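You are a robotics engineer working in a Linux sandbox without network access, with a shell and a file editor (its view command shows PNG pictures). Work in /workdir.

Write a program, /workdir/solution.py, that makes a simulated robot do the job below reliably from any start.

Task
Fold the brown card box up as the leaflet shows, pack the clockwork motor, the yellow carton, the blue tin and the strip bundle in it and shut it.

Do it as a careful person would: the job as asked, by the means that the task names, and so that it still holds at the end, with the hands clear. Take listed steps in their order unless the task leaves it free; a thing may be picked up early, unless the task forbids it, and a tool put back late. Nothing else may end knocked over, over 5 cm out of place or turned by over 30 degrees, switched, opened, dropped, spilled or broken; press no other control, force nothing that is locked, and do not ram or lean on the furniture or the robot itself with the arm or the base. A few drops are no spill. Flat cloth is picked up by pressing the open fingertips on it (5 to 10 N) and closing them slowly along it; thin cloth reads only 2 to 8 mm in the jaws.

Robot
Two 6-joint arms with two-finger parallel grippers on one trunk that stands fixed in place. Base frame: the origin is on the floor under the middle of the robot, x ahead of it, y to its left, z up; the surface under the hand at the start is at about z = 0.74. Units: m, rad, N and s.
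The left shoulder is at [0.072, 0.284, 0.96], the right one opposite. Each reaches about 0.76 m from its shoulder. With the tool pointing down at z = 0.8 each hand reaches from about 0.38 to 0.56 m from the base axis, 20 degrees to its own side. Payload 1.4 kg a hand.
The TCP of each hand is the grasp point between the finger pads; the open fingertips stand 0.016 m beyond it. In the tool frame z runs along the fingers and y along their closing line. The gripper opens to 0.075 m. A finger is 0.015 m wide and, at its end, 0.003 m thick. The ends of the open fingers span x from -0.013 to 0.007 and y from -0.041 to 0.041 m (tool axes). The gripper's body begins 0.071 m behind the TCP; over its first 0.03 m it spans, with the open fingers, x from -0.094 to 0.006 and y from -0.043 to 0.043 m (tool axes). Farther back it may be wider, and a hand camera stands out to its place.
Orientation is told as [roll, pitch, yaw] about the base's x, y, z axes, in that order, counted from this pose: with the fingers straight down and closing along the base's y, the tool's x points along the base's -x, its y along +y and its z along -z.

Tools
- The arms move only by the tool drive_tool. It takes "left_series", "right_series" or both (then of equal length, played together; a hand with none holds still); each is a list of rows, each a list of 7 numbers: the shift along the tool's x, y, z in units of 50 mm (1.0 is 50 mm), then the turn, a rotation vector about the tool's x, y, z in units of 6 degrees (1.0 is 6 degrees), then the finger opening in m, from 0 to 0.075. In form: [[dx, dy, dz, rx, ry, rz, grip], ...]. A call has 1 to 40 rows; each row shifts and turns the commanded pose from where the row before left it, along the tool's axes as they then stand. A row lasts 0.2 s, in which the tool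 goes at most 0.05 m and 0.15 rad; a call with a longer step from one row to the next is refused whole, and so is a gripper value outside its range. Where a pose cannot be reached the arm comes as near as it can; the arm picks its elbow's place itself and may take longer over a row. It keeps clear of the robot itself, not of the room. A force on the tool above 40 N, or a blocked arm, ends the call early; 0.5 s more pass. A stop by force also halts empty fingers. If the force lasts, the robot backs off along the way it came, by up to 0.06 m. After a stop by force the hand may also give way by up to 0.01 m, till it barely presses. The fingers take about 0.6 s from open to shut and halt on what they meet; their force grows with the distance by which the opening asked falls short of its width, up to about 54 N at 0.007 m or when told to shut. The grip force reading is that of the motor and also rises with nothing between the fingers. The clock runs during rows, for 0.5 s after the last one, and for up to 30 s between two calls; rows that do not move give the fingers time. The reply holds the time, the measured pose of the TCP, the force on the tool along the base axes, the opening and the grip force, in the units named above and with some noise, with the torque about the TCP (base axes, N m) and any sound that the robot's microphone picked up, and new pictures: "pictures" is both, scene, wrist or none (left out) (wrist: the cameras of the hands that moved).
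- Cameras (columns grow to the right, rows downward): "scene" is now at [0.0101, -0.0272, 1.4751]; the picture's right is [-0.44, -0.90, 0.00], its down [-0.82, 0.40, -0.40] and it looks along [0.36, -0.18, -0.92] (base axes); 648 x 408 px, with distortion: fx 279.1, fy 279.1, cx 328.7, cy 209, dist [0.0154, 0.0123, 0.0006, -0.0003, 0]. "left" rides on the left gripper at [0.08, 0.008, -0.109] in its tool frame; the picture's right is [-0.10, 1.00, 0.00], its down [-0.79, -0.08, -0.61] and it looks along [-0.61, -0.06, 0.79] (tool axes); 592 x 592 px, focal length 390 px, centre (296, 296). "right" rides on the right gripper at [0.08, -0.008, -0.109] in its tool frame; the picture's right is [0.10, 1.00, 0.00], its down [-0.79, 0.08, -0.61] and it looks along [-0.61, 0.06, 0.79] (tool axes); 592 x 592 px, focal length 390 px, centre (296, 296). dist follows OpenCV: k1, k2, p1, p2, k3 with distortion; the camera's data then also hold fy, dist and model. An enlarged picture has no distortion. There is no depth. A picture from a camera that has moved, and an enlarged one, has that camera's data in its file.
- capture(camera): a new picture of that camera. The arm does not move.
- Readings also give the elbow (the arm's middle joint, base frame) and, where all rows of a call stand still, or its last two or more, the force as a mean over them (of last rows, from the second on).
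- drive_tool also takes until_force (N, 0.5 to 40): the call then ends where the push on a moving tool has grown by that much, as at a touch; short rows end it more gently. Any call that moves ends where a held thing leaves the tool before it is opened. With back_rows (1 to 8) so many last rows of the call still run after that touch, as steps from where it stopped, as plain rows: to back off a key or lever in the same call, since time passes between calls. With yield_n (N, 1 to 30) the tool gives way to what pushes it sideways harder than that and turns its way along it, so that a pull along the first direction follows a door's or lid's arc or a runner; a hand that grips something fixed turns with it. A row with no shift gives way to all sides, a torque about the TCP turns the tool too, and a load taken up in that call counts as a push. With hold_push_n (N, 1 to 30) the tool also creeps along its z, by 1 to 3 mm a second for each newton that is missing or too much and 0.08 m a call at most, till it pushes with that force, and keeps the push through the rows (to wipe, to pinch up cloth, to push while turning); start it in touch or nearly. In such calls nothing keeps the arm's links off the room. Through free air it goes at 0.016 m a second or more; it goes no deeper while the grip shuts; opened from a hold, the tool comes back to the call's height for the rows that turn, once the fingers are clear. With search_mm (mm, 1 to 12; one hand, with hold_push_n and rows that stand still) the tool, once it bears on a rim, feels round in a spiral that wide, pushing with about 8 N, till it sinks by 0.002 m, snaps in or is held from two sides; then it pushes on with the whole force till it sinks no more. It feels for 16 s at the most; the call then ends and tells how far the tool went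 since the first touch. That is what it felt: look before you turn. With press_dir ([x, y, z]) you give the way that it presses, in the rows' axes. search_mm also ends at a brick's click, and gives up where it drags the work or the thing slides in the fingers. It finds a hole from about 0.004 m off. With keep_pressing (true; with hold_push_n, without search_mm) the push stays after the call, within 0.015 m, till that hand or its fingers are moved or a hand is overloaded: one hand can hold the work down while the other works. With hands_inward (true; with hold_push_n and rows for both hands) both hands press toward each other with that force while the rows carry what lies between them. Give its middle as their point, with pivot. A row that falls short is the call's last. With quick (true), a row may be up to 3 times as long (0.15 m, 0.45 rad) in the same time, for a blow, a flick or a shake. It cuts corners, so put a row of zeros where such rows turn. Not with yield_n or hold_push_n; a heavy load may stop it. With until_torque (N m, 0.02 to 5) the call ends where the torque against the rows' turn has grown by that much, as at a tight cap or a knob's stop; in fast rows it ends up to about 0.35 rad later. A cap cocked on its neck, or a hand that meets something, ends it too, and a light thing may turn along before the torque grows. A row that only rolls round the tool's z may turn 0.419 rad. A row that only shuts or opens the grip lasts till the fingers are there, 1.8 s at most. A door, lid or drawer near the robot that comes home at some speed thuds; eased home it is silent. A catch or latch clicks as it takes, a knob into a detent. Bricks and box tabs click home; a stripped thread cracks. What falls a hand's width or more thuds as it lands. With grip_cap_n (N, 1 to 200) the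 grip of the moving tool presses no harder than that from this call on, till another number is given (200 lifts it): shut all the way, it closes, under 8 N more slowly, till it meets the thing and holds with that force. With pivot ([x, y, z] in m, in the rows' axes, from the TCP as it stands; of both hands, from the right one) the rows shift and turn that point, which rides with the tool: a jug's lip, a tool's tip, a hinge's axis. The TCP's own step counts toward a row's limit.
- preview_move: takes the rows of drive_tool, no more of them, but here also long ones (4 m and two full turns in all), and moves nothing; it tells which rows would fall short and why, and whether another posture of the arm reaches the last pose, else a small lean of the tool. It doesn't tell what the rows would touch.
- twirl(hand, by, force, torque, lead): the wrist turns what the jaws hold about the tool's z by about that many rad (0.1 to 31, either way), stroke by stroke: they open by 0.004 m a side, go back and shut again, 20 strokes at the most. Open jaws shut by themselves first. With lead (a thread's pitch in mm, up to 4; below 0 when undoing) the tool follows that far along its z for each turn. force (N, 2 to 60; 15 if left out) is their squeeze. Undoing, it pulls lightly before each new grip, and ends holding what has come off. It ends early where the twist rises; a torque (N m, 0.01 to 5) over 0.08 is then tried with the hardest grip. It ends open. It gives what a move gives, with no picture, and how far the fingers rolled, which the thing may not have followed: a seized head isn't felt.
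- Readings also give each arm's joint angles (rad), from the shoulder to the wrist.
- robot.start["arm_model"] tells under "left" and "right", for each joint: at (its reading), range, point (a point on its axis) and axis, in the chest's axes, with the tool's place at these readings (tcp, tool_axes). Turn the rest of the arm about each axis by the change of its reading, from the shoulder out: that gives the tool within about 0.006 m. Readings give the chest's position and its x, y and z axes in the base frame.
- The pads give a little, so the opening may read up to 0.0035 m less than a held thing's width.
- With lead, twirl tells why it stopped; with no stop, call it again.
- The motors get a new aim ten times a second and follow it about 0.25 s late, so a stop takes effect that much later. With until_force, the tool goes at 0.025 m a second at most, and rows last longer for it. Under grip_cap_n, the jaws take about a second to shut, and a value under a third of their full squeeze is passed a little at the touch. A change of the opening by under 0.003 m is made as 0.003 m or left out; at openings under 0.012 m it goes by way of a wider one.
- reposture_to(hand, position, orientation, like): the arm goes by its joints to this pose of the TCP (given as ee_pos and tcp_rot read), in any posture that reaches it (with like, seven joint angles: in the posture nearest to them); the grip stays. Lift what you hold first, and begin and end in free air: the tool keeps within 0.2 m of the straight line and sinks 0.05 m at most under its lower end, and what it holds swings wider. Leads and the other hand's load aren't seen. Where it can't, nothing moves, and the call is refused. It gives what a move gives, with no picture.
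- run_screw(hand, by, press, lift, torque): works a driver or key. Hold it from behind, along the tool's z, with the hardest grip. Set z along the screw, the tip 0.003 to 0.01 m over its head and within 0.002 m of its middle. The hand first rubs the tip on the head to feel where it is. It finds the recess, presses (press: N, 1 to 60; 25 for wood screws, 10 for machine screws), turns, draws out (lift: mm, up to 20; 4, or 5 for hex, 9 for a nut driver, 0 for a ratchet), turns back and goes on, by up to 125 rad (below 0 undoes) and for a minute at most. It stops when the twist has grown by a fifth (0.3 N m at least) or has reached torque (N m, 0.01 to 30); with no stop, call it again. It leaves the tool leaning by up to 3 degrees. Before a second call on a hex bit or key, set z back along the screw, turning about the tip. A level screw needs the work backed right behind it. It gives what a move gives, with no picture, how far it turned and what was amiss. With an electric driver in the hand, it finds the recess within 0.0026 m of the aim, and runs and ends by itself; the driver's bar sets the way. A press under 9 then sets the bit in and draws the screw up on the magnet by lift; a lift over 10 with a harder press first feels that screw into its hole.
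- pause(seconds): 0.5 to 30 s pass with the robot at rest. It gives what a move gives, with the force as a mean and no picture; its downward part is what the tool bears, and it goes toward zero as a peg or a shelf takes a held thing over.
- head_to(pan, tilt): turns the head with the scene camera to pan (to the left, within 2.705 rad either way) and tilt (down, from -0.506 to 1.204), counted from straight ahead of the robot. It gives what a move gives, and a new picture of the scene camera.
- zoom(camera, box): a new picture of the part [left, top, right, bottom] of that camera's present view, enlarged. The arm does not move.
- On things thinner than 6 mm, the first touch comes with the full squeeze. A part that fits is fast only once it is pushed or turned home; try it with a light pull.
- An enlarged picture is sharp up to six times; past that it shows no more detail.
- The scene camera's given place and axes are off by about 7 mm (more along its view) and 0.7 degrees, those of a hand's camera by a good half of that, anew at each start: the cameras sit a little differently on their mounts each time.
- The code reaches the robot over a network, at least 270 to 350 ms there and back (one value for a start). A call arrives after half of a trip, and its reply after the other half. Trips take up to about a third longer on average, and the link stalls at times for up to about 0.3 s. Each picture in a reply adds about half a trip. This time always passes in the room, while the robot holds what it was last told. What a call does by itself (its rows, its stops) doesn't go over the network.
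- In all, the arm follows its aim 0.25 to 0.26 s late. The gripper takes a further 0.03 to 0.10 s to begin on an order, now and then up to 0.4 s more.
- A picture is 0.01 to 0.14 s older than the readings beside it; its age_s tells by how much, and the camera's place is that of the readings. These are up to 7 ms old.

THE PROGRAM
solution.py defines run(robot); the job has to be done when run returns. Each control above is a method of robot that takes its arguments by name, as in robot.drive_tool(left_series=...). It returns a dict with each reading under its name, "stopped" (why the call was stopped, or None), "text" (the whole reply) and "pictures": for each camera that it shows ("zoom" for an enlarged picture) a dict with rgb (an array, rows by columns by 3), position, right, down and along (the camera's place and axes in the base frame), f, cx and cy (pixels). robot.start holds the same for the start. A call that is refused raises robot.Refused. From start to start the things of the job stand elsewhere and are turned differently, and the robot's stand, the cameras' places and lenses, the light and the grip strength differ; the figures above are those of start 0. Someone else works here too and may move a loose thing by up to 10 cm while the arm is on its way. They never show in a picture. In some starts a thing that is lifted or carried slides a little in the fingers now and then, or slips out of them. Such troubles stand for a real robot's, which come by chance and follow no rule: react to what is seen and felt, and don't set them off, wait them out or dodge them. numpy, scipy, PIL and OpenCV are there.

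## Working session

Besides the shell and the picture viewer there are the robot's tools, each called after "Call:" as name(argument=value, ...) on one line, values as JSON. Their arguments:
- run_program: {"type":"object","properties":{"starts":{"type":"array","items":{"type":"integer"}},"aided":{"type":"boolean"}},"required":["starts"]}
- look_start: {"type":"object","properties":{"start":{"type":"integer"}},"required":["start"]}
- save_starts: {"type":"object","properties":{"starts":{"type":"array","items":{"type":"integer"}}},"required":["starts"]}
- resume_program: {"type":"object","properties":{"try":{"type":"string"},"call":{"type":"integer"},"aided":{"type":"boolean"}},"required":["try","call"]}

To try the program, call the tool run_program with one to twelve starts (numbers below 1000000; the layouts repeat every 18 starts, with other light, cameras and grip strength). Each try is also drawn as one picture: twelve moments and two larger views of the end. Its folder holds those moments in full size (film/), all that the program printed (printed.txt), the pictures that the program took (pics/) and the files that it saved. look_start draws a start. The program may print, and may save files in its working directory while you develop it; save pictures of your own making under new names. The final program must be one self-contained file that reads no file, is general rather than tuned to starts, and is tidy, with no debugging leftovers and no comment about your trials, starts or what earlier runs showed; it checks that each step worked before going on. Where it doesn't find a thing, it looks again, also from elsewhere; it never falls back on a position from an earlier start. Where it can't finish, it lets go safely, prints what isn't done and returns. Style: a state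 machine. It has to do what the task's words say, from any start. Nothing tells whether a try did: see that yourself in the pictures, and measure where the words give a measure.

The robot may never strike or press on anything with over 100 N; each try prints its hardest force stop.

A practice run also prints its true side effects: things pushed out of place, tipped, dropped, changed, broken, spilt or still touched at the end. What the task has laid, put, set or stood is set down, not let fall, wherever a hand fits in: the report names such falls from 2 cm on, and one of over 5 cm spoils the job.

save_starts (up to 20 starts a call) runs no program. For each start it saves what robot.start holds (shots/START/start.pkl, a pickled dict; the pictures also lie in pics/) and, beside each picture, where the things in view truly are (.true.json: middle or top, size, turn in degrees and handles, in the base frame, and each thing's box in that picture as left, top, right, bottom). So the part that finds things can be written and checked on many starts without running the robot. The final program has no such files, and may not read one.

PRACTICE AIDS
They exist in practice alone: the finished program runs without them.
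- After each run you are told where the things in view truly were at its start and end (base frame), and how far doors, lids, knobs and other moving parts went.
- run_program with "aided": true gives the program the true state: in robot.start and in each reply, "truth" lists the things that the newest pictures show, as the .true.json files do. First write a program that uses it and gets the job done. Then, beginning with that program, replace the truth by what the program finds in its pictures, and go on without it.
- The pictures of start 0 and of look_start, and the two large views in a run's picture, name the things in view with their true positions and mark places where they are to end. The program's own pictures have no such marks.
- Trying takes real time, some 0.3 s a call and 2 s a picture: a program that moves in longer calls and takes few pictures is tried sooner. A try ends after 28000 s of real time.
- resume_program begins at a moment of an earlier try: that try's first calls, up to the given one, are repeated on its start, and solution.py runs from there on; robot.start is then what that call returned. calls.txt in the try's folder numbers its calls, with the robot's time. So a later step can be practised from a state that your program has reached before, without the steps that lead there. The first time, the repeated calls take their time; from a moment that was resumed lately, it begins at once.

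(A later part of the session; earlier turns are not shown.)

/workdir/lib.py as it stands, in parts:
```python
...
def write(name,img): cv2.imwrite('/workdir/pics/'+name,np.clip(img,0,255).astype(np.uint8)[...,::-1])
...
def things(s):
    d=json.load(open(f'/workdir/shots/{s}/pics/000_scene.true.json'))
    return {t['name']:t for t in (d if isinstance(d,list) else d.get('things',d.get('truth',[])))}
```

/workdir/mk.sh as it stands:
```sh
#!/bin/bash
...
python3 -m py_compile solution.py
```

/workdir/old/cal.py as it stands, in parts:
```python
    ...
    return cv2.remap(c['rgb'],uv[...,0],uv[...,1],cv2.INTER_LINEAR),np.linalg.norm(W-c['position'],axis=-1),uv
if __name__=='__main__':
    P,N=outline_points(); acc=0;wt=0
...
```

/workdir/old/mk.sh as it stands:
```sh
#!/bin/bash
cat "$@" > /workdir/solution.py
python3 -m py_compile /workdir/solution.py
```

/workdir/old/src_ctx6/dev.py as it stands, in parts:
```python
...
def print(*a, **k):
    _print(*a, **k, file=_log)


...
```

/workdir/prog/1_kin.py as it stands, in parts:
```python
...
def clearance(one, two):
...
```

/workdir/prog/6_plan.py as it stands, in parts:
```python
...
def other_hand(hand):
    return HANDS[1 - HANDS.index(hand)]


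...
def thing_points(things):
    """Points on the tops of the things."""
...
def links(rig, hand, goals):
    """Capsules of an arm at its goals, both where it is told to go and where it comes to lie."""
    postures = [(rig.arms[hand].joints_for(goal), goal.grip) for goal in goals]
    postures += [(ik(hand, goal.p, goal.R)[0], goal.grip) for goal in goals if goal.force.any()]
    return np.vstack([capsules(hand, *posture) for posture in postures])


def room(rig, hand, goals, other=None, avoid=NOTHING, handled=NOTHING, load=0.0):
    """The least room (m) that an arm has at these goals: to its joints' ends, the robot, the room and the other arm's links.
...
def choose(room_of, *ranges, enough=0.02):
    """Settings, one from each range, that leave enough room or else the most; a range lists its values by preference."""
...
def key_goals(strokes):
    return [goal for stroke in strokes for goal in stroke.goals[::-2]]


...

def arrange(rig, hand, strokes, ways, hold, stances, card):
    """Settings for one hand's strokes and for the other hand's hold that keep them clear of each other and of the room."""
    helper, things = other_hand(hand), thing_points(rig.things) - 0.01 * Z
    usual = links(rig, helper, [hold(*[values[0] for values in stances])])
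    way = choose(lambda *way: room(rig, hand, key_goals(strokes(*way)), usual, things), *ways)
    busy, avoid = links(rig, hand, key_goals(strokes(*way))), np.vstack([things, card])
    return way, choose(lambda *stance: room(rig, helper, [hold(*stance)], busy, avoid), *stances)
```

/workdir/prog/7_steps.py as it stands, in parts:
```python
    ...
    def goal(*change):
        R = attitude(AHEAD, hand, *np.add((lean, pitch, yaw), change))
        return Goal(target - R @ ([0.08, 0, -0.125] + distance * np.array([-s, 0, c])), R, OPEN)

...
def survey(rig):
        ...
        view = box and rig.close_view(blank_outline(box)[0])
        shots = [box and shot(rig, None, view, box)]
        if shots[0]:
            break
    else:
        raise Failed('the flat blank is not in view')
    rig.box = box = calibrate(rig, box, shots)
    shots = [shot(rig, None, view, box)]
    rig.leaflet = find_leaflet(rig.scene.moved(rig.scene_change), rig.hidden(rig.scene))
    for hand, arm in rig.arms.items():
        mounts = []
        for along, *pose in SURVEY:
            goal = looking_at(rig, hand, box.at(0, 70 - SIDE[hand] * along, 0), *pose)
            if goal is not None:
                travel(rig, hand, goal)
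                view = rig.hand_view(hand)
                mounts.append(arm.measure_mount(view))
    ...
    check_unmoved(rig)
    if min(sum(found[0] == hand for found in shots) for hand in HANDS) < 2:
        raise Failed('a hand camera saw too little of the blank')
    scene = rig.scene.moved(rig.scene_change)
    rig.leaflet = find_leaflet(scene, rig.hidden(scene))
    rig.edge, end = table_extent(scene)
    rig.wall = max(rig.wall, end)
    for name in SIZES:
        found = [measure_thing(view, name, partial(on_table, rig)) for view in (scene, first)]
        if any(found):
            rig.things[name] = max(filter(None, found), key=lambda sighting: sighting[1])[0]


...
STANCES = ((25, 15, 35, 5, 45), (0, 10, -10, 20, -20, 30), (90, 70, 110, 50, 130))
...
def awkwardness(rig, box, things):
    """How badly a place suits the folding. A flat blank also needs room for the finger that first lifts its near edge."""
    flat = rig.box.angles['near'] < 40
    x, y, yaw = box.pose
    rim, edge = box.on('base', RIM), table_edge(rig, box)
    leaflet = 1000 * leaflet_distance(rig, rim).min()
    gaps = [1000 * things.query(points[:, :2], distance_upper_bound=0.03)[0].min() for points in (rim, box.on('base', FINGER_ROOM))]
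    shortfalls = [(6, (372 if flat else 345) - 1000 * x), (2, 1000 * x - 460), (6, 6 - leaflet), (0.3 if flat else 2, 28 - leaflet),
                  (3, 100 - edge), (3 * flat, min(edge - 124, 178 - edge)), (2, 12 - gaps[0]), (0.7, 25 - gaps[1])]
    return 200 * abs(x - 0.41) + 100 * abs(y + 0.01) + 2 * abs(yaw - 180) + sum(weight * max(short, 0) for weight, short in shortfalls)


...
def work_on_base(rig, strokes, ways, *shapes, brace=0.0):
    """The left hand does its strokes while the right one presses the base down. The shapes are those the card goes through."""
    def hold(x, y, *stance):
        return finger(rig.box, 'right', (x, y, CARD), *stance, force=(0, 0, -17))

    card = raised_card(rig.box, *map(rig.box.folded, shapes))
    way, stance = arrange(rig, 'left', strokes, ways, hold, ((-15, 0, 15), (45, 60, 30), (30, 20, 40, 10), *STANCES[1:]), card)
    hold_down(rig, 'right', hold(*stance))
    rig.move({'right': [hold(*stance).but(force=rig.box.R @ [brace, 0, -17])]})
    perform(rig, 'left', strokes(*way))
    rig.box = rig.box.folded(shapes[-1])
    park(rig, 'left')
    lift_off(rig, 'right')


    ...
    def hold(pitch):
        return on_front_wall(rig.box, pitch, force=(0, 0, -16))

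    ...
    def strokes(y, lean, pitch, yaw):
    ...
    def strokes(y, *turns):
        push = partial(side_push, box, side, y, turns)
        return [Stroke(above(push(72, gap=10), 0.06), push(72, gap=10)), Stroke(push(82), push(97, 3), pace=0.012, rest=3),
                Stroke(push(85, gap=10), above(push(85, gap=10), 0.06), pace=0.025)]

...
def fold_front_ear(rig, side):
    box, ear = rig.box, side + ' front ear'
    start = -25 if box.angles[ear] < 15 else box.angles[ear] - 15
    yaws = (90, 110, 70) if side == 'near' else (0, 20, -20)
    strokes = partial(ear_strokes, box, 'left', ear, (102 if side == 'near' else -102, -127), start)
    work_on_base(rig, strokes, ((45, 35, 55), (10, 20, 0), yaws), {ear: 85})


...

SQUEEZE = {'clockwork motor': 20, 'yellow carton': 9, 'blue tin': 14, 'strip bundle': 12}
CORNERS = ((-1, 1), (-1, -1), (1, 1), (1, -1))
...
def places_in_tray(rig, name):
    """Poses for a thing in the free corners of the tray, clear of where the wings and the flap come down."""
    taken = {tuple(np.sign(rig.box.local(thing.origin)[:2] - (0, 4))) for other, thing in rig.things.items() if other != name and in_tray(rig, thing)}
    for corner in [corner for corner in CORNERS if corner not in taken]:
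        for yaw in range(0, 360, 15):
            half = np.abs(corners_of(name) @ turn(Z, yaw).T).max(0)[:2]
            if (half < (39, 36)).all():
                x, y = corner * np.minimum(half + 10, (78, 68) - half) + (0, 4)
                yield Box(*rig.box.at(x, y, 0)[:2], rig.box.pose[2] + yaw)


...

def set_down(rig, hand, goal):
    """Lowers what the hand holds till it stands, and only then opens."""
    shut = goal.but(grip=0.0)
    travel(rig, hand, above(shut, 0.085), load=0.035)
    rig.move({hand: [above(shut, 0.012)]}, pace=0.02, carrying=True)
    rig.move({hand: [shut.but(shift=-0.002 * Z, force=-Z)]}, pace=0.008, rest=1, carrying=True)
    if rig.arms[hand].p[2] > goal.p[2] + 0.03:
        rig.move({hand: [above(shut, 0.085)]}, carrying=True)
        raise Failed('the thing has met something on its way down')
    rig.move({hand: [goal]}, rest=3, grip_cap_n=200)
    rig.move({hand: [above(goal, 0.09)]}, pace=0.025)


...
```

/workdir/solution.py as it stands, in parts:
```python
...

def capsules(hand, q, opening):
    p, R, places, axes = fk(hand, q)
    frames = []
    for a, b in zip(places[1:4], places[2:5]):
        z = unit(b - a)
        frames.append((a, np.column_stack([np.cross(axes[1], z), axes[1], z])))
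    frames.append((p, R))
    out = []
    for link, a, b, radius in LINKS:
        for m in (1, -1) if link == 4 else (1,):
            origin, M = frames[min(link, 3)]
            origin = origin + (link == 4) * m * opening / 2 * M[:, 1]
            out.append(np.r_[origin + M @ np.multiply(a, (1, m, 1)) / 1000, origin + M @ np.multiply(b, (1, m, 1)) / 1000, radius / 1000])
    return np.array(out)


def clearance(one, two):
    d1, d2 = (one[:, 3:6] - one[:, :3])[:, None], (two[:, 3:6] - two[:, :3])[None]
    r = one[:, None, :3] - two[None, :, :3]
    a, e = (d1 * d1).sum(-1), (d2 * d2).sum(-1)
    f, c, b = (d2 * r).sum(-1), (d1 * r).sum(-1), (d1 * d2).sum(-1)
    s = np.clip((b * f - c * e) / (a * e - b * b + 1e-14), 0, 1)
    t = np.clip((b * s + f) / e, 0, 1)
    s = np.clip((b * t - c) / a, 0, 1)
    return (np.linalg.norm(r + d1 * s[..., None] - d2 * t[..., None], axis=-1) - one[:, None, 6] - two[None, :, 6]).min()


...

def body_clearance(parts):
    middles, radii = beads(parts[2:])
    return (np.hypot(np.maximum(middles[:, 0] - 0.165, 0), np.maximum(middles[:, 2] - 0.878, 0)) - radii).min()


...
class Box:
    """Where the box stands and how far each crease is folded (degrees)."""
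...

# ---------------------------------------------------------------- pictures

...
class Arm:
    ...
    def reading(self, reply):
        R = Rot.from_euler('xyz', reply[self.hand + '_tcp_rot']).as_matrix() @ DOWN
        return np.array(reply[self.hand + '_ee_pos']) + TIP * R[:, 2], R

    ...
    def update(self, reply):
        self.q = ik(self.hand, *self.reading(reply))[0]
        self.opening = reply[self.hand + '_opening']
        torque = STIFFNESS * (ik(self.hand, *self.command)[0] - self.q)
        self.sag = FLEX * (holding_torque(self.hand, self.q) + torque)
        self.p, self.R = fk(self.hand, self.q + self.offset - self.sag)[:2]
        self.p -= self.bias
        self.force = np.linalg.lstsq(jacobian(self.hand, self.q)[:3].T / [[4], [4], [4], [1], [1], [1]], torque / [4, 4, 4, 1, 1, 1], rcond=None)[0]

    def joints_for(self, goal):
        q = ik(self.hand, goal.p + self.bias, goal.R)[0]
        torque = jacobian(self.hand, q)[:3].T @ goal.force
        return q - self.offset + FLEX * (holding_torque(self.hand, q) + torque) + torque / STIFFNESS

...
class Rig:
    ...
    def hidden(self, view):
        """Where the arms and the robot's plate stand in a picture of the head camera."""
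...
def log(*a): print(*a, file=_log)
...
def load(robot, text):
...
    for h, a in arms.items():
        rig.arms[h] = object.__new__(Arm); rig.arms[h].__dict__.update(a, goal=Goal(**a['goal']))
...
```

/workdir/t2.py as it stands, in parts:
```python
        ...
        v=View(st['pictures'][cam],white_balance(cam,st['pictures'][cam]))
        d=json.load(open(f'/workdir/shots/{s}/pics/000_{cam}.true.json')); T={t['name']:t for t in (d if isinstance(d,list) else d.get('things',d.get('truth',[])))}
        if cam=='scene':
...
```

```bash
    return tries > 0 and angles['front'] > 80 and angles['top'] + angles['inner'] > 150


def is_packed(name, rig, tries):
    look(rig, LID_RANGES)
    return in_tray(rig, find_thing(rig, name))


def is_shut(rig, tries):
    angles = look(rig, LID_RANGES)
    return angles['back'] > 82 and angles['back'] + angles['lid'] > 174


def make_states():
    sides = ({'near': (0, 98)}, {'far': (0, 98)})
    steps = [('survey', done_once, survey),
             ('raise the near side', folded_to('near', 45, *sides), raise_near_side)]
    steps += [(f'crease the {side} side', folded_to(side, 79, *sides), partial(crease_side, side=side)) for side in ('far', 'near')]
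    for side in ('near', 'far'):
        ear = side + ' front ear'
        steps += [('fold the ' + ear, folded_to(ear, 72, {side: SIDE_RANGE, ear: EAR_RANGE}), partial(fold_front_ear, side=side))]
    steps += [(f'right the {side} side', done_once, partial(right_side, side=side)) for side in ('far', 'near')]
    steps += [('raise the front wall', folded_to('front', 30, {'front': (0, 92), 'top': (0, 60)}), raise_front_wall),
              ('lock the front wall', front_is_locked, lock_front_wall)]
    for side in ('near', 'far'):
        ear = side + ' back ear'
        steps += [('fold the ' + ear, folded_to(ear, 74, {ear: EAR_RANGE}), partial(fold_back_ear, side=side))]
    steps += [('raise the back wall', folded_to('lid', 14, LID_RANGES), raise_back_wall),
              ('turn the tray', done_once, turn_tray)]
    for side in ('near', 'far'):
        wing = side + ' wing'
        steps += [('fold the ' + wing, folded_to(wing, 70, LID_RANGES, {wing: (-10, 110)}), partial(fold_wing, side=side))]
    steps += [('fold the flap', folded_to('flap', 55, LID_RANGES, {'flap': (-20, 110)}), fold_flap)]
    steps += [('pack the ' + name, partial(is_packed, name), partial(pack, name=name)) for name in SIZES]
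    steps += [('shut the lid', is_shut, shut_lid)]
    following = [step[0] for step in steps[1:]] + [None]
    return {name: State(reached, act, then) for (name, reached, act), then in zip(steps, following)}


STATES = make_states()


def work(rig, name):
    """Each state looks whether its aim is reached: if so the next one follows, if not it acts and looks again."""
    begun, completed = Counter(), Counter()
    while name is not None:
        state = STATES[name]
        try:
            if state.reached(rig, completed[name]):
                name = state.then
            elif begun[name] >= MOST_TRIES:
                break
            else:
                state.act(rig)
                begun[name] += 1
                completed[name] += 1
        except (Failed, rig.robot.Refused) as trouble:
            print(f'{name}: {trouble}')
            let_go(rig)
            begun[name] += 1
            if begun[name] > MOST_TRIES:
                break
    if name is None:
        print('The box is folded, packed and shut.')
    else:
        names = list(STATES)
        print('Not done: ' + ', '.join(names[names.index(name):]) + '.')


def run(robot):
    work(Rig(robot), 'survey')
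EOF
python3 - <<'EOF'
s=open('/workdir/prog/4_fit.py').read()
s=s.replace('''    def __init__(self, view, hidden):''','''    def __init__(self, view, hidden, leaflet):''')
s=s.replace('''        self.cut = cv2.GaussianBlur(np.clip(dark - 0.1, 0, 0.4).astype(np.float32)''','''        paper = silhouette(view, leaflet.on('base', [(z / 4, y, z) for y in (-195, 195) for z in (4, 330)]), 0, table.shape) > 0
        self.fill[paper] = np.minimum(self.fill[paper], 0)
        self.cut = cv2.GaussianBlur((np.clip(dark - 0.1, 0, 0.4) * ~paper).astype(np.float32)''')
open('/workdir/prog/4_fit.py','w').write(s.rstrip('\n')+'\n\n\n')
s=open('/workdir/prog/3_see.py').read()
s=s.replace("np.arange(-12, 12.1, 1.5)","np.arange(-18, 18.1, 1.5)").replace("np.arange(-16, 17), np.arange(-52, 53)","np.arange(-20, 21), np.arange(-52, 53)").replace("grid[i + 16, j + 52, :2]","grid[i + 20, j + 52, :2]")
open('/workdir/prog/3_see.py','w').write(s)
EOF
cat > prog/dev.py <<'EOF'


# ================================================================ dev hooks
import pickle, time, zlib, base64, sys, traceback, os
_log = open('log.txt', 'w', buffering=1)
np.set_printoptions(precision=1, suppress=True, linewidth=200)
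def log(*a): print(*a, file=_log)
NAMES = {'left side': 'far', 'right side': 'near', 'left front ear': 'far front ear', 'right front ear': 'near front ear', 'front wall': 'front', 'wall top': 'top', 'inner wall': 'inner',
         'left back ear': 'far back ear', 'right back ear': 'near back ear', 'back wall': 'back', 'lid': 'lid', 'left lid wing': 'far wing', 'right lid wing': 'near wing', 'lid flap': 'flap'}
SHORT = {'far': 'FS', 'near': 'NS', 'far front ear': 'FFE', 'near front ear': 'NFE', 'front': 'FW', 'top': 'WT', 'inner': 'IW', 'far back ear': 'FBE', 'near back ear': 'NBE', 'back': 'BW', 'lid': 'LID', 'far wing': 'FWG', 'near wing': 'NWG', 'flap': 'FL'}
f0 = lambda v: ' '.join('%.0f' % x for x in v)
class Counted:
    def __init__(s, robot, n=0): s._r, s.n, s.start, s.Refused = robot, n, robot.start, robot.Refused; s.truth = robot.start.get('truth', []); s.t = 0
    def __getattr__(s, name):
        def f(**k):
            s.n += 1; r = getattr(s._r, name)(**k)
            s.truth = r.get('truth', s.truth); s.t = r.get('t', s.t)
            return r
        return f
def truth(rig):
    T = {t['name']: t for t in rig.robot.truth}
    if 'brown card box' not in T: return None
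    b = T['brown card box']; pose = np.array([*b['centre'][:2], b['yaw'] % 360])
    B = Box(*pose); g = getattr(rig, 'gauge', None)
    if g is not None:
        a, c = g; B = Box(*(c[:2] + turn(Z, c[2] - a[2])[:2, :2] @ (pose[:2] - a[:2])), pose[2] + c[2] - a[2])
    B.seen = {v: T['brown card box ' + k]['now'] for k, v in NAMES.items() if 'brown card box ' + k in T}; B.tilt = b['tilt']; B.raw = pose
    return B
def tline(rig, only=None):
    T = truth(rig)
    if T is None or rig.box is None: return ''
    last = rig.__dict__.setdefault('last', {}); out = []
    for k in SHORT:
        if k in T.seen and (abs(T.seen[k] - last.get(k, 0)) > 1.5 if only is None else k in only): out.append('%s%.0f' % (SHORT[k], T.seen[k])); last[k] = T.seen[k]
    return '| %s %.0f%s %s' % (f0(rig.box.local(T.origin)[:2]), (T.pose[2] - rig.box.pose[2] + 180) % 360 - 180, '/%.0f' % T.tilt if T.tilt else '', ' '.join(out))
_move = Rig.move
def move(self, tracks, *a, **k):
    who = sys._getframe(1).f_code.co_name
    try: _move(self, tracks, *a, **k)
    finally:
        B = self.box or AHEAD; out = []
        for h in tracks:
            A = self.arms[h]
            out.append('%s[%s]e[%s]F[%s]%s' % (h[0], f0(B.local(A.p)), f0((A.p - A.goal.p) @ B.R * 1000), f0(A.force @ B.R), 'o%.1f' % (A.opening * 1000) if A.opening > 0.0005 else ''))
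        log('    ~' if who == 'travel' else '    .', self.robot.n, *out, tline(self))
        for A in self.arms.values():
            if np.linalg.norm(A.force + self.reply.get(A.hand + '_ft_force', -A.force)) > 14: log('  !ODD', A.hand, A.force, self.reply[A.hand + '_ft_force'])
        for line in self.reply['text'].split('\n'):
            if line.strip() and not line.startswith(('t:', 'left_', 'right_', 'chest', 'head pan', 'left joints allow', 'right joints allow', 'stops so far', 'truth')): log('  #', line[:170])
Rig.move = move
_choose = choose
def choose(room_of, *ranges, **k):
    t = time.process_time(); r = _choose(room_of, *ranges, **k); m = room_of(*r); who = sys._getframe(1).f_code.co_name
    if m < 0.004 or who not in ('travel', 'looking_at'): log('  ' + ('!' if m < 0.002 else ' ') + 'choose', who, r, '%.0f' % (m * 1000), '%.1fs' % (time.process_time() - t))
    return r
_look = look
def look(rig, *groups):
    t = time.process_time(); a = _look(rig, *groups); names = [n for g in groups for n in g]
    log('  look', rig.robot.n, np.round(rig.box.pose * [1000, 1000, 1]), ' '.join('%s%.0f' % (SHORT[n], a[n]) for n in names), 'm%.0f' % (100 * MIS[0]), tline(rig, names))
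    return a
MIS = [0]; _misfit = Sight.misfit
def misfit(self, box): MIS[0] = _misfit(self, box); return MIS[0]
Sight.misfit = misfit
_cu = check_unmoved
def check_unmoved(rig):
    try: _cu(rig)
    finally:
        if MIS[0] > 0.05: log('  !unmoved m%.0f' % (100 * MIS[0]))
_cal = calibrate
def calibrate(rig, box, shots):
    B = _cal(rig, box, shots); rig.gauge = None; T = truth(rig)
    if T: rig.gauge = (T.raw, B.pose)
    if len(shots) > 1: log('  cal', ''.join((s[0] or 'h')[0] for s in shots), T and (B.pose - T.raw) * [1000, 1000, 1], [(np.degrees(a.offset).round(1), (a.mount[:3] * 1000).round(1)) for a in rig.arms.values()])
    return B
_td = Rig.touch_down
def touch_down(self, hand, goal):
    _td(self, hand, goal); log('    bias', hand, round(self.arms[hand].bias[2] * 1000, 1))
Rig.touch_down = touch_down
_pp = plan_packing
def plan_packing(rig, hand, name, thing):
    t = time.process_time(); hold, place = _pp(rig, hand, name, thing)
    av = np.vstack([raised_card(rig.box), thing_points({o: p for o, p in rig.things.items() if o != name})])
    m = [room(rig, hand, [g, above(g, .08)], avoid=av) * 1000 for g in (grasp_of(name, thing, *hold).but(grip=OPEN), grasp_of(name, place, *hold, CARD))]
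    T = {t['name']: t for t in rig.robot.truth}.get(name)
    log('  ' + ('!' if min(m) < 2 else ' ') + 'pack', hand, np.round(thing.pose * [1000, 1000, 1]), T and (T['centre'], T['yaw']), hold, f0(rig.box.local(place.origin)[:2]), round(place.pose[2] - rig.box.pose[2]), 'room', f0(m), '%.1fs' % (time.process_time() - t))
    return hold, place
def plain(v):
    if isinstance(v, Box): return ('Box', v.pose, v.angles)
    if isinstance(v, dict): return {k: plain(x) for k, x in v.items()}
    return v
def unplain(v):
    if isinstance(v, tuple) and len(v) == 3 and isinstance(v[0], str) and v[0] == 'Box': return Box(*v[1], v[2])
    if isinstance(v, dict): return {k: unplain(x) for k, x in v.items()}
    return v
def save(rig, name):
    d = plain({k: v for k, v in rig.__dict__.items() if k not in ('robot', 'reply', 'arms', 'scene')})
    arms = {h: dict(a.__dict__, goal=a.goal.__dict__) for h, a in rig.arms.items()}
    open('state_%02d.txt' % list(STATES).index(name), 'w').write(base64.b64encode(zlib.compress(pickle.dumps((rig.robot.n, name, d, dict(rig.scene.__dict__, rgb=None), arms)))).decode())
def load(robot, text):
    n, name, d, sc, arms = pickle.loads(zlib.decompress(base64.b64decode(text)))
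    rig = object.__new__(Rig); rig.__dict__.update(unplain(d), robot=Counted(robot, n), reply=robot.start, arms={}, scene=object.__new__(View)); rig.scene.__dict__.update(sc)
    for h, a in arms.items():
        rig.arms[h] = object.__new__(Arm); rig.arms[h].__dict__.update(a, goal=Goal(**a['goal']))
    return rig, name
class Stop(Exception): pass
SEEN = set()
def hooked(i, name, st):
    def reached(rig, tries):
        if name not in SEEN:
            SEEN.add(name); save(rig, name); log('== %d %s call %d t%.0f' % (i, name, rig.robot.n, rig.robot.t))
            if i == 1: log('  room: edge %.3f wall %.2f leaflet' % (rig.edge, rig.wall), rig.leaflet.pose.round(3).tolist(), {k.split()[1]: np.round(v.pose * [1000, 1000, 1]).tolist() for k, v in rig.things.items()})
            if i >= UNTIL: raise Stop()
        return st.reached(rig, tries)
    def act(rig):
        try: st.act(rig)
        except Exception as e: log('  !FAIL', name, str(e)[:200]); raise
    return State(reached, act, st.then)
STATES.update({n: hooked(i, n, s) for i, (n, s) in enumerate(STATES.items())})
def run(robot):
    try: work(*(load(robot, STATE) if STATE else (Rig(Counted(robot)), 'survey'))); log('== end')
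    except Stop: pass
    except Exception: log('  !EXC', *[l for l in traceback.format_exc().split('\n') if l.strip(' ^~')][-7:])
EOF
cat > mk.sh <<'EOF'
#!/bin/bash
# mk.sh final | mk.sh UNTIL [RUNNO_start STATE_NO]
cd /workdir; cat prog/[1-8]_*.py > solution.py
if [ "$1" != final ]; then cat prog/dev.py >> solution.py; [ -f extra.py ] && cat extra.py >> solution.py; echo "UNTIL = $1" >> solution.py
if [ -n "$2" ]; then R=$(ls -d runs/$2*); echo "STATE = '$(cat $R/state_$(printf %02d $3).txt)'" >> solution.py; echo "$(basename $R) $(grep "^== $3 " $R/log.txt)"; else echo "STATE = None" >> solution.py; fi; fi
python3 -m py_compile solution.py
EOF
chmod +x mk.sh; ./mk.sh 99 && wc solution.py; grep -h "choose\|^1[0-9][0-9] " runs/048*/log.txt | cut -c1-140 | head -12; grep -h choose runs/054*/log.txt runs/056*/log.txt runs/044*/log.txt
```

```text
 1973 12721 98002 solution.py
   choose [45, 10, 90] 15 9
167 l[62 -116 17]e[-4 3 4]F[-1 1 -1] | -0 -0 0 FS87 NS88 FFE-15 NFE44 FBE-15 NBE-23 BW2
174 l[65 -40 14]e[6 1 0]F[-0 1 -2] | -0 -0 0 FS87 NS78 FFE-15 NFE149 FBE-15 NBE-23 BW2
176 l[48 -103 92]e[1 -2 -2]F[0 -0 0] | -0 -0 0 FS87 NS78 FFE-15 NFE86 FBE-15 NBE-23 BW2
   choose [45, 10, 30] 16 13
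182 l[-62 -117 11]e[4 2 -3]F[1 0 1] | -0 -0 0 FS85 NS78 FFE41 NFE86 FBE-15 NBE-23 BW2
189 l[-65 -43 18]e[-8 -1 4]F[-1 1 -1] | -0 -0 0 FS76 NS78 FFE147 NFE86 FBE-15 NBE-23 BW2
192 l[-46 -101 90]e[1 -2 -4]F[0 -0 1] | -0 -0 0 FS76 NS78 FFE84 NFE86 FBE-15 NBE-23 BW2
   choose [-25, 30, 15, 90] 20 7
198 l[-99 -27 40]e[-5 -2 -5]F[5 -1 2] | 1 -0 1 FS92 NS78 FFE84 NFE86 FBE-15 NBE-23 BW2
   choose [-25, 30, 15, 90] 20 7
   choose [40] 20 3
   choose [45, 10, 90] 20 9
   choose [40] 20 3
   choose [45, 10, 90] 20 9
   choose [8, 30, 55] 19 11
   choose [8, 0, 55] 20 7
   choose [-40, 30, 5, 90] 20 16
   choose [-15, 45, 45, 0, 130] 16 57
   choose [-25, 30, 15, 90] 20 7
   choose [30, 0, 90] 20 8
   choose [30, 0, 90] 20 8
```

```bash
cd /workdir && sed -i "s/yaws = (90, 110, 70) if side == 'near' else (0, 20, -20)/yaws = (90, 110, 70) if side == 'near' else (30, 10, 50)/" prog/7_steps.py && ./mk.sh 99 && cat > dry.py <<'EOF'
"""kinematic dry run of the whole program on saved layouts: dry.py LAYOUT..."""
import os, sys, pickle, json, numpy as np
SRC = open('/workdir/solution.py').read()
def one(s):
    os.makedirs(f'/tmp/dry{s}', exist_ok=True); os.chdir(f'/tmp/dry{s}'); G = {}; exec(SRC, G); Box = G['Box']; log = G['log']
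    st = pickle.load(open(f'/workdir/shots/{s}/start.pkl', 'rb')); T = {}
    for cam in ('left', 'right', 'scene'):
        d = json.load(open(f'/workdir/shots/{s}/pics/000_{cam}.true.json')); T |= {t['name']: t for t in (d if isinstance(d, list) else d.get('things', d.get('truth', [])))}
    class Robot:
        start = st; n = 0; t = 0; truth = []
        class Refused(Exception): pass
        def __getattr__(self, name):
            def f(**k):
                self.n += 1; self.t += 0.9 + 0.2 * max([len(v) for kk, v in k.items() if 'series' in kk] or [0])
                r = {'stopped': None, 'text': '', 't': 0, 'pictures': {}}
                for h, a in rig.arms.items():
                    p, R = G['fk'](h, G['ik'](h, np.maximum(a.goal.p, [-9, -9, 0.741]) + a.bias, a.goal.R)[0] - a.offset + a.sag)[:2]
                    r[h + '_ee_pos'] = p - 0.016 * R[:, 2]; r[h + '_tcp_rot'] = G['Rot'].from_matrix(R @ G['DOWN']).as_euler('xyz'); r[h + '_opening'] = max(a.goal.grip, 0.008)
                return r
            return f
    rig = G['Rig'](Robot()); b = T['brown card box']
    rig.leaflet = G['find_leaflet'](rig.scene, rig.hidden(rig.scene))
    if s == 11: rig.leaflet = Box(0.66, -0.08, 0)
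    rig.box = Box(*b['centre'][:2], b['yaw'] % 360)
    dflt = {'clockwork motor': (.6, -.5, 0), 'blue tin': (.55, .25, 0), 'strip bundle': (.4, -.45, 0)}
    rig.things = {n: Box(*T[n]['centre'][:2], T[n]['yaw']) if n in T else Box(*dflt[n]) for n in G['SIZES']}
    G['look'] = lambda rig, *g: rig.box.angles; G['check_unmoved'] = lambda rig: None
    G['find_thing'] = lambda rig, n: rig.things[n]; G['Rig'].hand_view = lambda *a: None; G['Arm'].true_view = lambda *a: None
    G['measure_thing'] = lambda v, n, p: (rig.things[n], 1.0); G['save'] = lambda *a: None
    pp = G['plan_packing']; sd = G['set_down']; cur = []
    def plan(rig, hand, name, thing): r = pp(rig, hand, name, thing); cur[:] = name, r[1]; return r
    def set_down(*a): sd(*a); rig.things[cur[0]] = cur[1]
    G['plan_packing'] = plan; G['set_down'] = set_down
    P = G['Rig'].plan
    def checked(self, tracks, pace, spin):
        rows = P(self, tracks, pace, spin); worst = {}
        n = len(next(iter(rows.values())))
        for k in range(0, n, 2):
            at = {h: rows[h][k] if h in rows else self.arms[h].goal for h in G['HANDS']}; C = {}
            for h, g in at.items():
                q = self.arms[h].joints_for(g); C[h] = G['capsules'](h, q, g.grip)
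                if h not in rows: continue
                lies = G['capsules'](h, G['ik'](h, g.p, g.R)[0], g.grip); m, r = G['beads'](lies[2:])
                lim = np.minimum(q - G['Q_LOW'], G['Q_HIGH'] - q)
                for key, v in (('J%d' % (lim.argmin() + 1), 0.15 * lim.min()), ('reach', 0.15 * G['ik'](h, g.p, g.R)[1] + 0.001), ('body', G['body_clearance'](C[h]) + 0.004), ('leaf', (G['leaflet_distance'](self, m) - r).min()), ('wall', self.wall + .02 - (m[:, 1] + r).max())):
                    worst[h[0] + key] = min(worst.get(h[0] + key, 1), v)
            worst['gap'] = min(worst.get('gap', 1), G['clearance'](C['left'], C['right']) - 0.003)
        bad = {k: round(v * 1000) for k, v in worst.items() if v < 0}
        if bad: log('  !!', bad, 'call', self.robot.n + 1)
        return rows
    G['Rig'].plan = checked
    for h in G['HANDS']: G['park'](rig, h)
    try: G['work'](rig, 'raise the near side')
    except Exception:
        import traceback; log('  !EXC', traceback.format_exc()[-700:])
    out = []; state = ''; poses = {}
    for l in open('log.txt'):
        if l.startswith('=='): state = l.split()[1]
        elif '!' in l[:4]: out.append(state + ':' + ' '.join(l.split()).replace("'", '').replace('choose ', '')[:int(os.environ.get('W', 110))])
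        elif 'turn_tray' in l and '.4' in l or 'turn_tray' in l and '.3' in l: poses['tray'] = l.split('turn_tray')[1].strip()
    return '%d t%.0f n%d %s\n   ' % (s, rig.robot.t, rig.robot.n, poses) + '\n   '.join(out)
if __name__ == '__main__':
    from multiprocessing import Pool
    with Pool(2) as p:
        for r in p.imap(one, [int(a) for a in sys.argv[1:]] or range(18)): print(r)
EOF
export OMP_NUM_THREADS=1; time W=700 python3 dry.py 5 16
```

```text
5 t771 n265 {'tray': '[0.43, 0.035, 170] 33 0.5s'}
   1:!arrange [42] -1 0.1s
   8:!arrange [15] -25 0.1s
   9:!arrange [35, 90] -17 0.2s
   20:!FAIL pack the strip bundle max() iterable argument is empty
   20:!EXC Traceback (most recent call last):
16 t826 n281 {'tray': '[0.39, 0.0, 170] 13 1.8s'}
   1:!arrange [42] -6 0.1s
   1:!! {rbody: -2} call 25
   1:!! {rbody: -1} call 26
   4:!arrange [35, 0, 90] -6 0.3s
   8:!arrange [15] -28 0.1s
   9:!arrange [35, 90] -14 0.2s
   15:!arrange [8, 15, 70] 2 0.2s
   15:!! {rleaf: -21} call 233
   20:!FAIL pack the strip bundle max() iterable argument is empty
   20:!EXC Traceback (most recent call last):
real	0m18.865s
user	0m31.873s
sys	0m0.264s
```

```bash
cd /workdir && python3 - <<'EOF'
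s=open('prog/6_plan.py').read()
i=s.index('def arrange')
s=s[:i]+'''def arrange(rig, hand, strokes, ways, hold, stances, card):
    """Settings for one hand's strokes and for the other hand's hold that keep them clear of each other and of the room."""
    helper, things = other_hand(hand), thing_points(rig.things) - 0.01 * Z
    avoid, other = np.vstack([things, card]), None
    for _ in range(2):
        way = choose(lambda *way: room(rig, hand, key_goals(strokes(*way)), other, things), *ways, enough=0.012)
        busy = links(rig, hand, key_goals(strokes(*way)))
        stance = choose(lambda *stance: room(rig, helper, [hold(*stance)], busy, avoid), *stances)
        other = links(rig, helper, [hold(*stance)])
        if clearance(busy, other) > 0.012:
            break
    return way, stance


'''
open('prog/6_plan.py','w').write(s)
s=open('prog/7_steps.py').read()
s=s.replace("(30, 20, 40, 10), *STANCES[1:]","(30, 40, 20, 48), *STANCES[1:]").replace("(half < (39, 36))","(half < (42, 37))")
open('prog/7_steps.py','w').write(s)
EOF
./mk.sh 99; export OMP_NUM_THREADS=1; time W=80 python3 dry.py; grep -E "choose|pack|==" /tmp/dry5/log.txt | cut -c1-120
```

```text
The box is folded, packed and shut.
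The box is folded, packed and shut.
The box is folded, packed and shut.
The box is folded, packed and shut.
The box is folded, packed and shut.
The box is folded, packed and shut.
The box is folded, packed and shut.
The box is folded, packed and shut.
The box is folded, packed and shut.
The box is folded, packed and shut.
The box is folded, packed and shut.
The box is folded, packed and shut.
The box is folded, packed and shut.
The box is folded, packed and shut.
The box is folded, packed and shut.
The box is folded, packed and shut.
The box is folded, packed and shut.
The box is folded, packed and shut.
0 t865 n300 {'tray': '[0.39, 0.1, 170] 6 1.8s'}
   1:!arrange [28] -9 0.1s
   2:!! {lreach: -26} call 42
1 t868 n300 {'tray': '[0.43, 0.035, 170] 27 0.4s'}
   1:!! {rreach: -23} call 6
   1:!arrange [35] 1 0.1s
   20:!travel [0, 0.04, 0] -2 0.3s
2 t870 n300 {'tray': '[0.43, 0.035, 170] 33 0.4s'}
   1:!arrange [35] 1 0.1s
   2:!! {lreach: -10} call 42
   20:!travel [0.03, 0, 0] 1 0.3s
3 t873 n300 {'tray': '[0.43, 0.035, 170] 33 0.4s'}
   1:!arrange [35] 1 0.1s
   8:!arrange [25] -1 0.1s
4 t878 n300 {'tray': '[0.45, -0.07, 160] 15 0.9s'}
   14:!! {rJ6: -7, rreach: -5} call 209
   15:!arrange [8, 0, 70] 2 0.1s
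   17:!pack right [ 403. -293. 142.] None (180, -8, -8) -39 36 75 room -2 16 0.4s
   20:!pack right [ 586. -311. -15.] None (0, -24, 0) -42 -28 135 room -5 12 0.2s
5 t842 n292 {'tray': '[0.43, 0.035, 170] 33 0.4s'}
   
6 t827 n292 {'tray': '[0.43, 0.035, 170] 21 0.4s'}
   1:!arrange [35] 1 0.1s
7 t842 n292 {'tray': '[0.43, 0.035, 170] 33 0.4s'}
   2:!! {lreach: -2} call 34
8 t841 n292 {}
   1:!arrange [35] -7 0.1s
   13:!turn_tray [0.37, 0.035, 170] 1 1.8s
9 t843 n292 {'tray': '[0.43, 0.035, 170] 24 0.4s'}
   2:!! {lreach: -25} call 34
   15:!! {rleaf: -12} call 217
   20:!travel [0.06, 0, 0] -6 0.3s
10 t850 n292 {'tray': '[0.45, 0.035, 160] 15 0.7s'}
   2:!! {lreach: -26} call 34
11 t840 n292 {'tray': '[0.43, 0.035, 170] 33 0.5s'}
   1:!arrange [35] 1 0.1s
12 t866 n300 {'tray': '[0.43, 0.035, 170] 33 0.4s'}
   1:!arrange [35] 1 0.1s
13 t893 n308 {'tray': '[0.39, 0.035, 170] 19 1.0s'}
   1:!arrange [28] -6 0.1s
   4:!arrange [35, 0, 90] -6 0.2s
   5:!arrange [55, 20, 30] -9 0.2s
   5:!! {lleaf: -1} call 84
   5:!! {lleaf: -9} call 85
   5:!! {lleaf: 0} call 86
   14:!! {rJ6: -1} call 217
14 t871 n300 {'tray': '[0.43, 0.035, 170] 22 0.4s'}
   1:!arrange [35] 1 0.1s
   20:!travel [0.03, 0, 0] -3 0.2s
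15 t846 n292 {'tray': '[0.45, 0.035, 160] 8 0.6s'}
   
16 t894 n308 {'tray': '[0.39, 0.0, 170] 13 1.5s'}
   1:!arrange [42] -6 0.1s
   1:!! {rbody: -2} call 25
   1:!! {rbody: -1} call 26
   4:!arrange [35, 0, 90] -6 0.3s
   15:!arrange [8, 15, 70] 2 0.1s
   15:!! {rleaf: -21} call 233
   20:!pack right [ 198. -368. -123.] None (180, 16, 0) 36 42 30 room -6 11 0.2s
   20:!! {rbody: -1} call 283
17 t845 n292 {'tray': '[0.43, 0.035, 170] 21 0.4s'}
   1:!arrange [35] 1 0.1s
   17:!travel [0.1, 0, 0] -2 0.3s
== 1 raise the near side call 2 t6
   choose slide [25, 0, 90] 65 0.0s
   choose slide [25, 0, 90] 65 0.0s
   choose arrange [35] 3 0.1s
   choose arrange [0, 35, 10, 90] 23 0.1s
   choose raise_near_side [25] 33 0.0s
== 2 crease the far side call 28 t92
   choose arrange [-25, 30, 5, 90] 36 0.0s
   choose arrange [0, 45, 40, 0, 90] 20 0.1s
== 3 crease the near side call 40 t135
   choose arrange [-25, 30, 15, 90] 34 0.0s
   choose arrange [-15, 45, 30, 0, 90] 22 0.0s
== 4 fold the near front ear call 52 t175
   choose arrange [45, 10, 90] 16 0.0s
   choose arrange [-15, 45, 30, 0, 90] 51 0.0s
== 5 fold the far front ear call 63 t214
   choose arrange [45, 10, 30] 27 0.0s
   choose arrange [-15, 45, 30, 0, 90] 51 0.0s
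== 6 right the far side call 74 t250
   choose arrange [-25, 30, 15, 90] 79 0.0s
   choose arrange [0, 45, 40, 0, 90] 21 0.1s
== 7 right the near side call 85 t283
   choose arrange [-25, 30, 15, 90] 45 0.0s
   choose arrange [-15, 45, 30, 0, 90] 35 0.0s
== 8 raise the front wall call 96 t315
   choose arrange [15] 16 0.1s
   choose arrange [-15, 45, 48, 0, 50] 23 0.1s
== 9 lock the front wall call 112 t361
   choose arrange [15, 90] 51 0.0s
   choose arrange [-15, 45, 48, 0, 130] 22 0.1s
== 10 fold the near back ear call 137 t420
   choose arrange [40, 45, 10, 90] 26 0.0s
   choose arrange [15] 67 0.0s
== 11 fold the far back ear call 153 t465
   choose arrange [40, 45, 10, 90] 26 0.0s
   choose arrange [15] 51 0.0s
== 12 raise the back wall call 169 t510
   choose arrange [15] 23 0.1s
   choose arrange [15] 70 0.0s
== 13 turn the tray call 187 t563
   choose turn_tray [0.43, 0.035, 170] 33 0.4s
   choose turn_tray [15] 92 0.0s
== 14 fold the near wing call 194 t578
   choose arrange [8, 30, 55] 44 0.1s
   choose arrange [15] 102 0.0s
== 15 fold the far wing call 208 t618
   choose arrange [8, 0, 70] 13 0.1s
   choose arrange [15] 102 0.0s
== 16 fold the flap call 222 t658
   choose arrange [-15] 55 0.0s
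   choose arrange [15] 70 0.0s
== 17 pack the clockwork motor call 235 t692
   pack right [ 600. -500.    0.] None (0, -24, 0) -40 -30 210 room 28 10 0.3s
== 18 pack the yellow carton call 245 t718
   pack left [293. 322.  83.] None (0, 0, 0) -31 41 270 room 45 10 0.4s
== 19 pack the blue tin call 255 t744
   pack left [360. 245. 101.] None (0, 0, 0) 33 37 210 room 37 9 1.0s
== 20 pack the strip bundle call 265 t771
   pack right [ 418. -434.  124.] None (180, 0, 0) 42 -28 315 room 85 16 0.1s
== 21 shut the lid call 275 t797
   choose arrange [12, 0] 33 0.0s
   choose arrange [12] 34 0.0s
real	2m8.163s
user	4m13.745s
sys	0m0.666s
```

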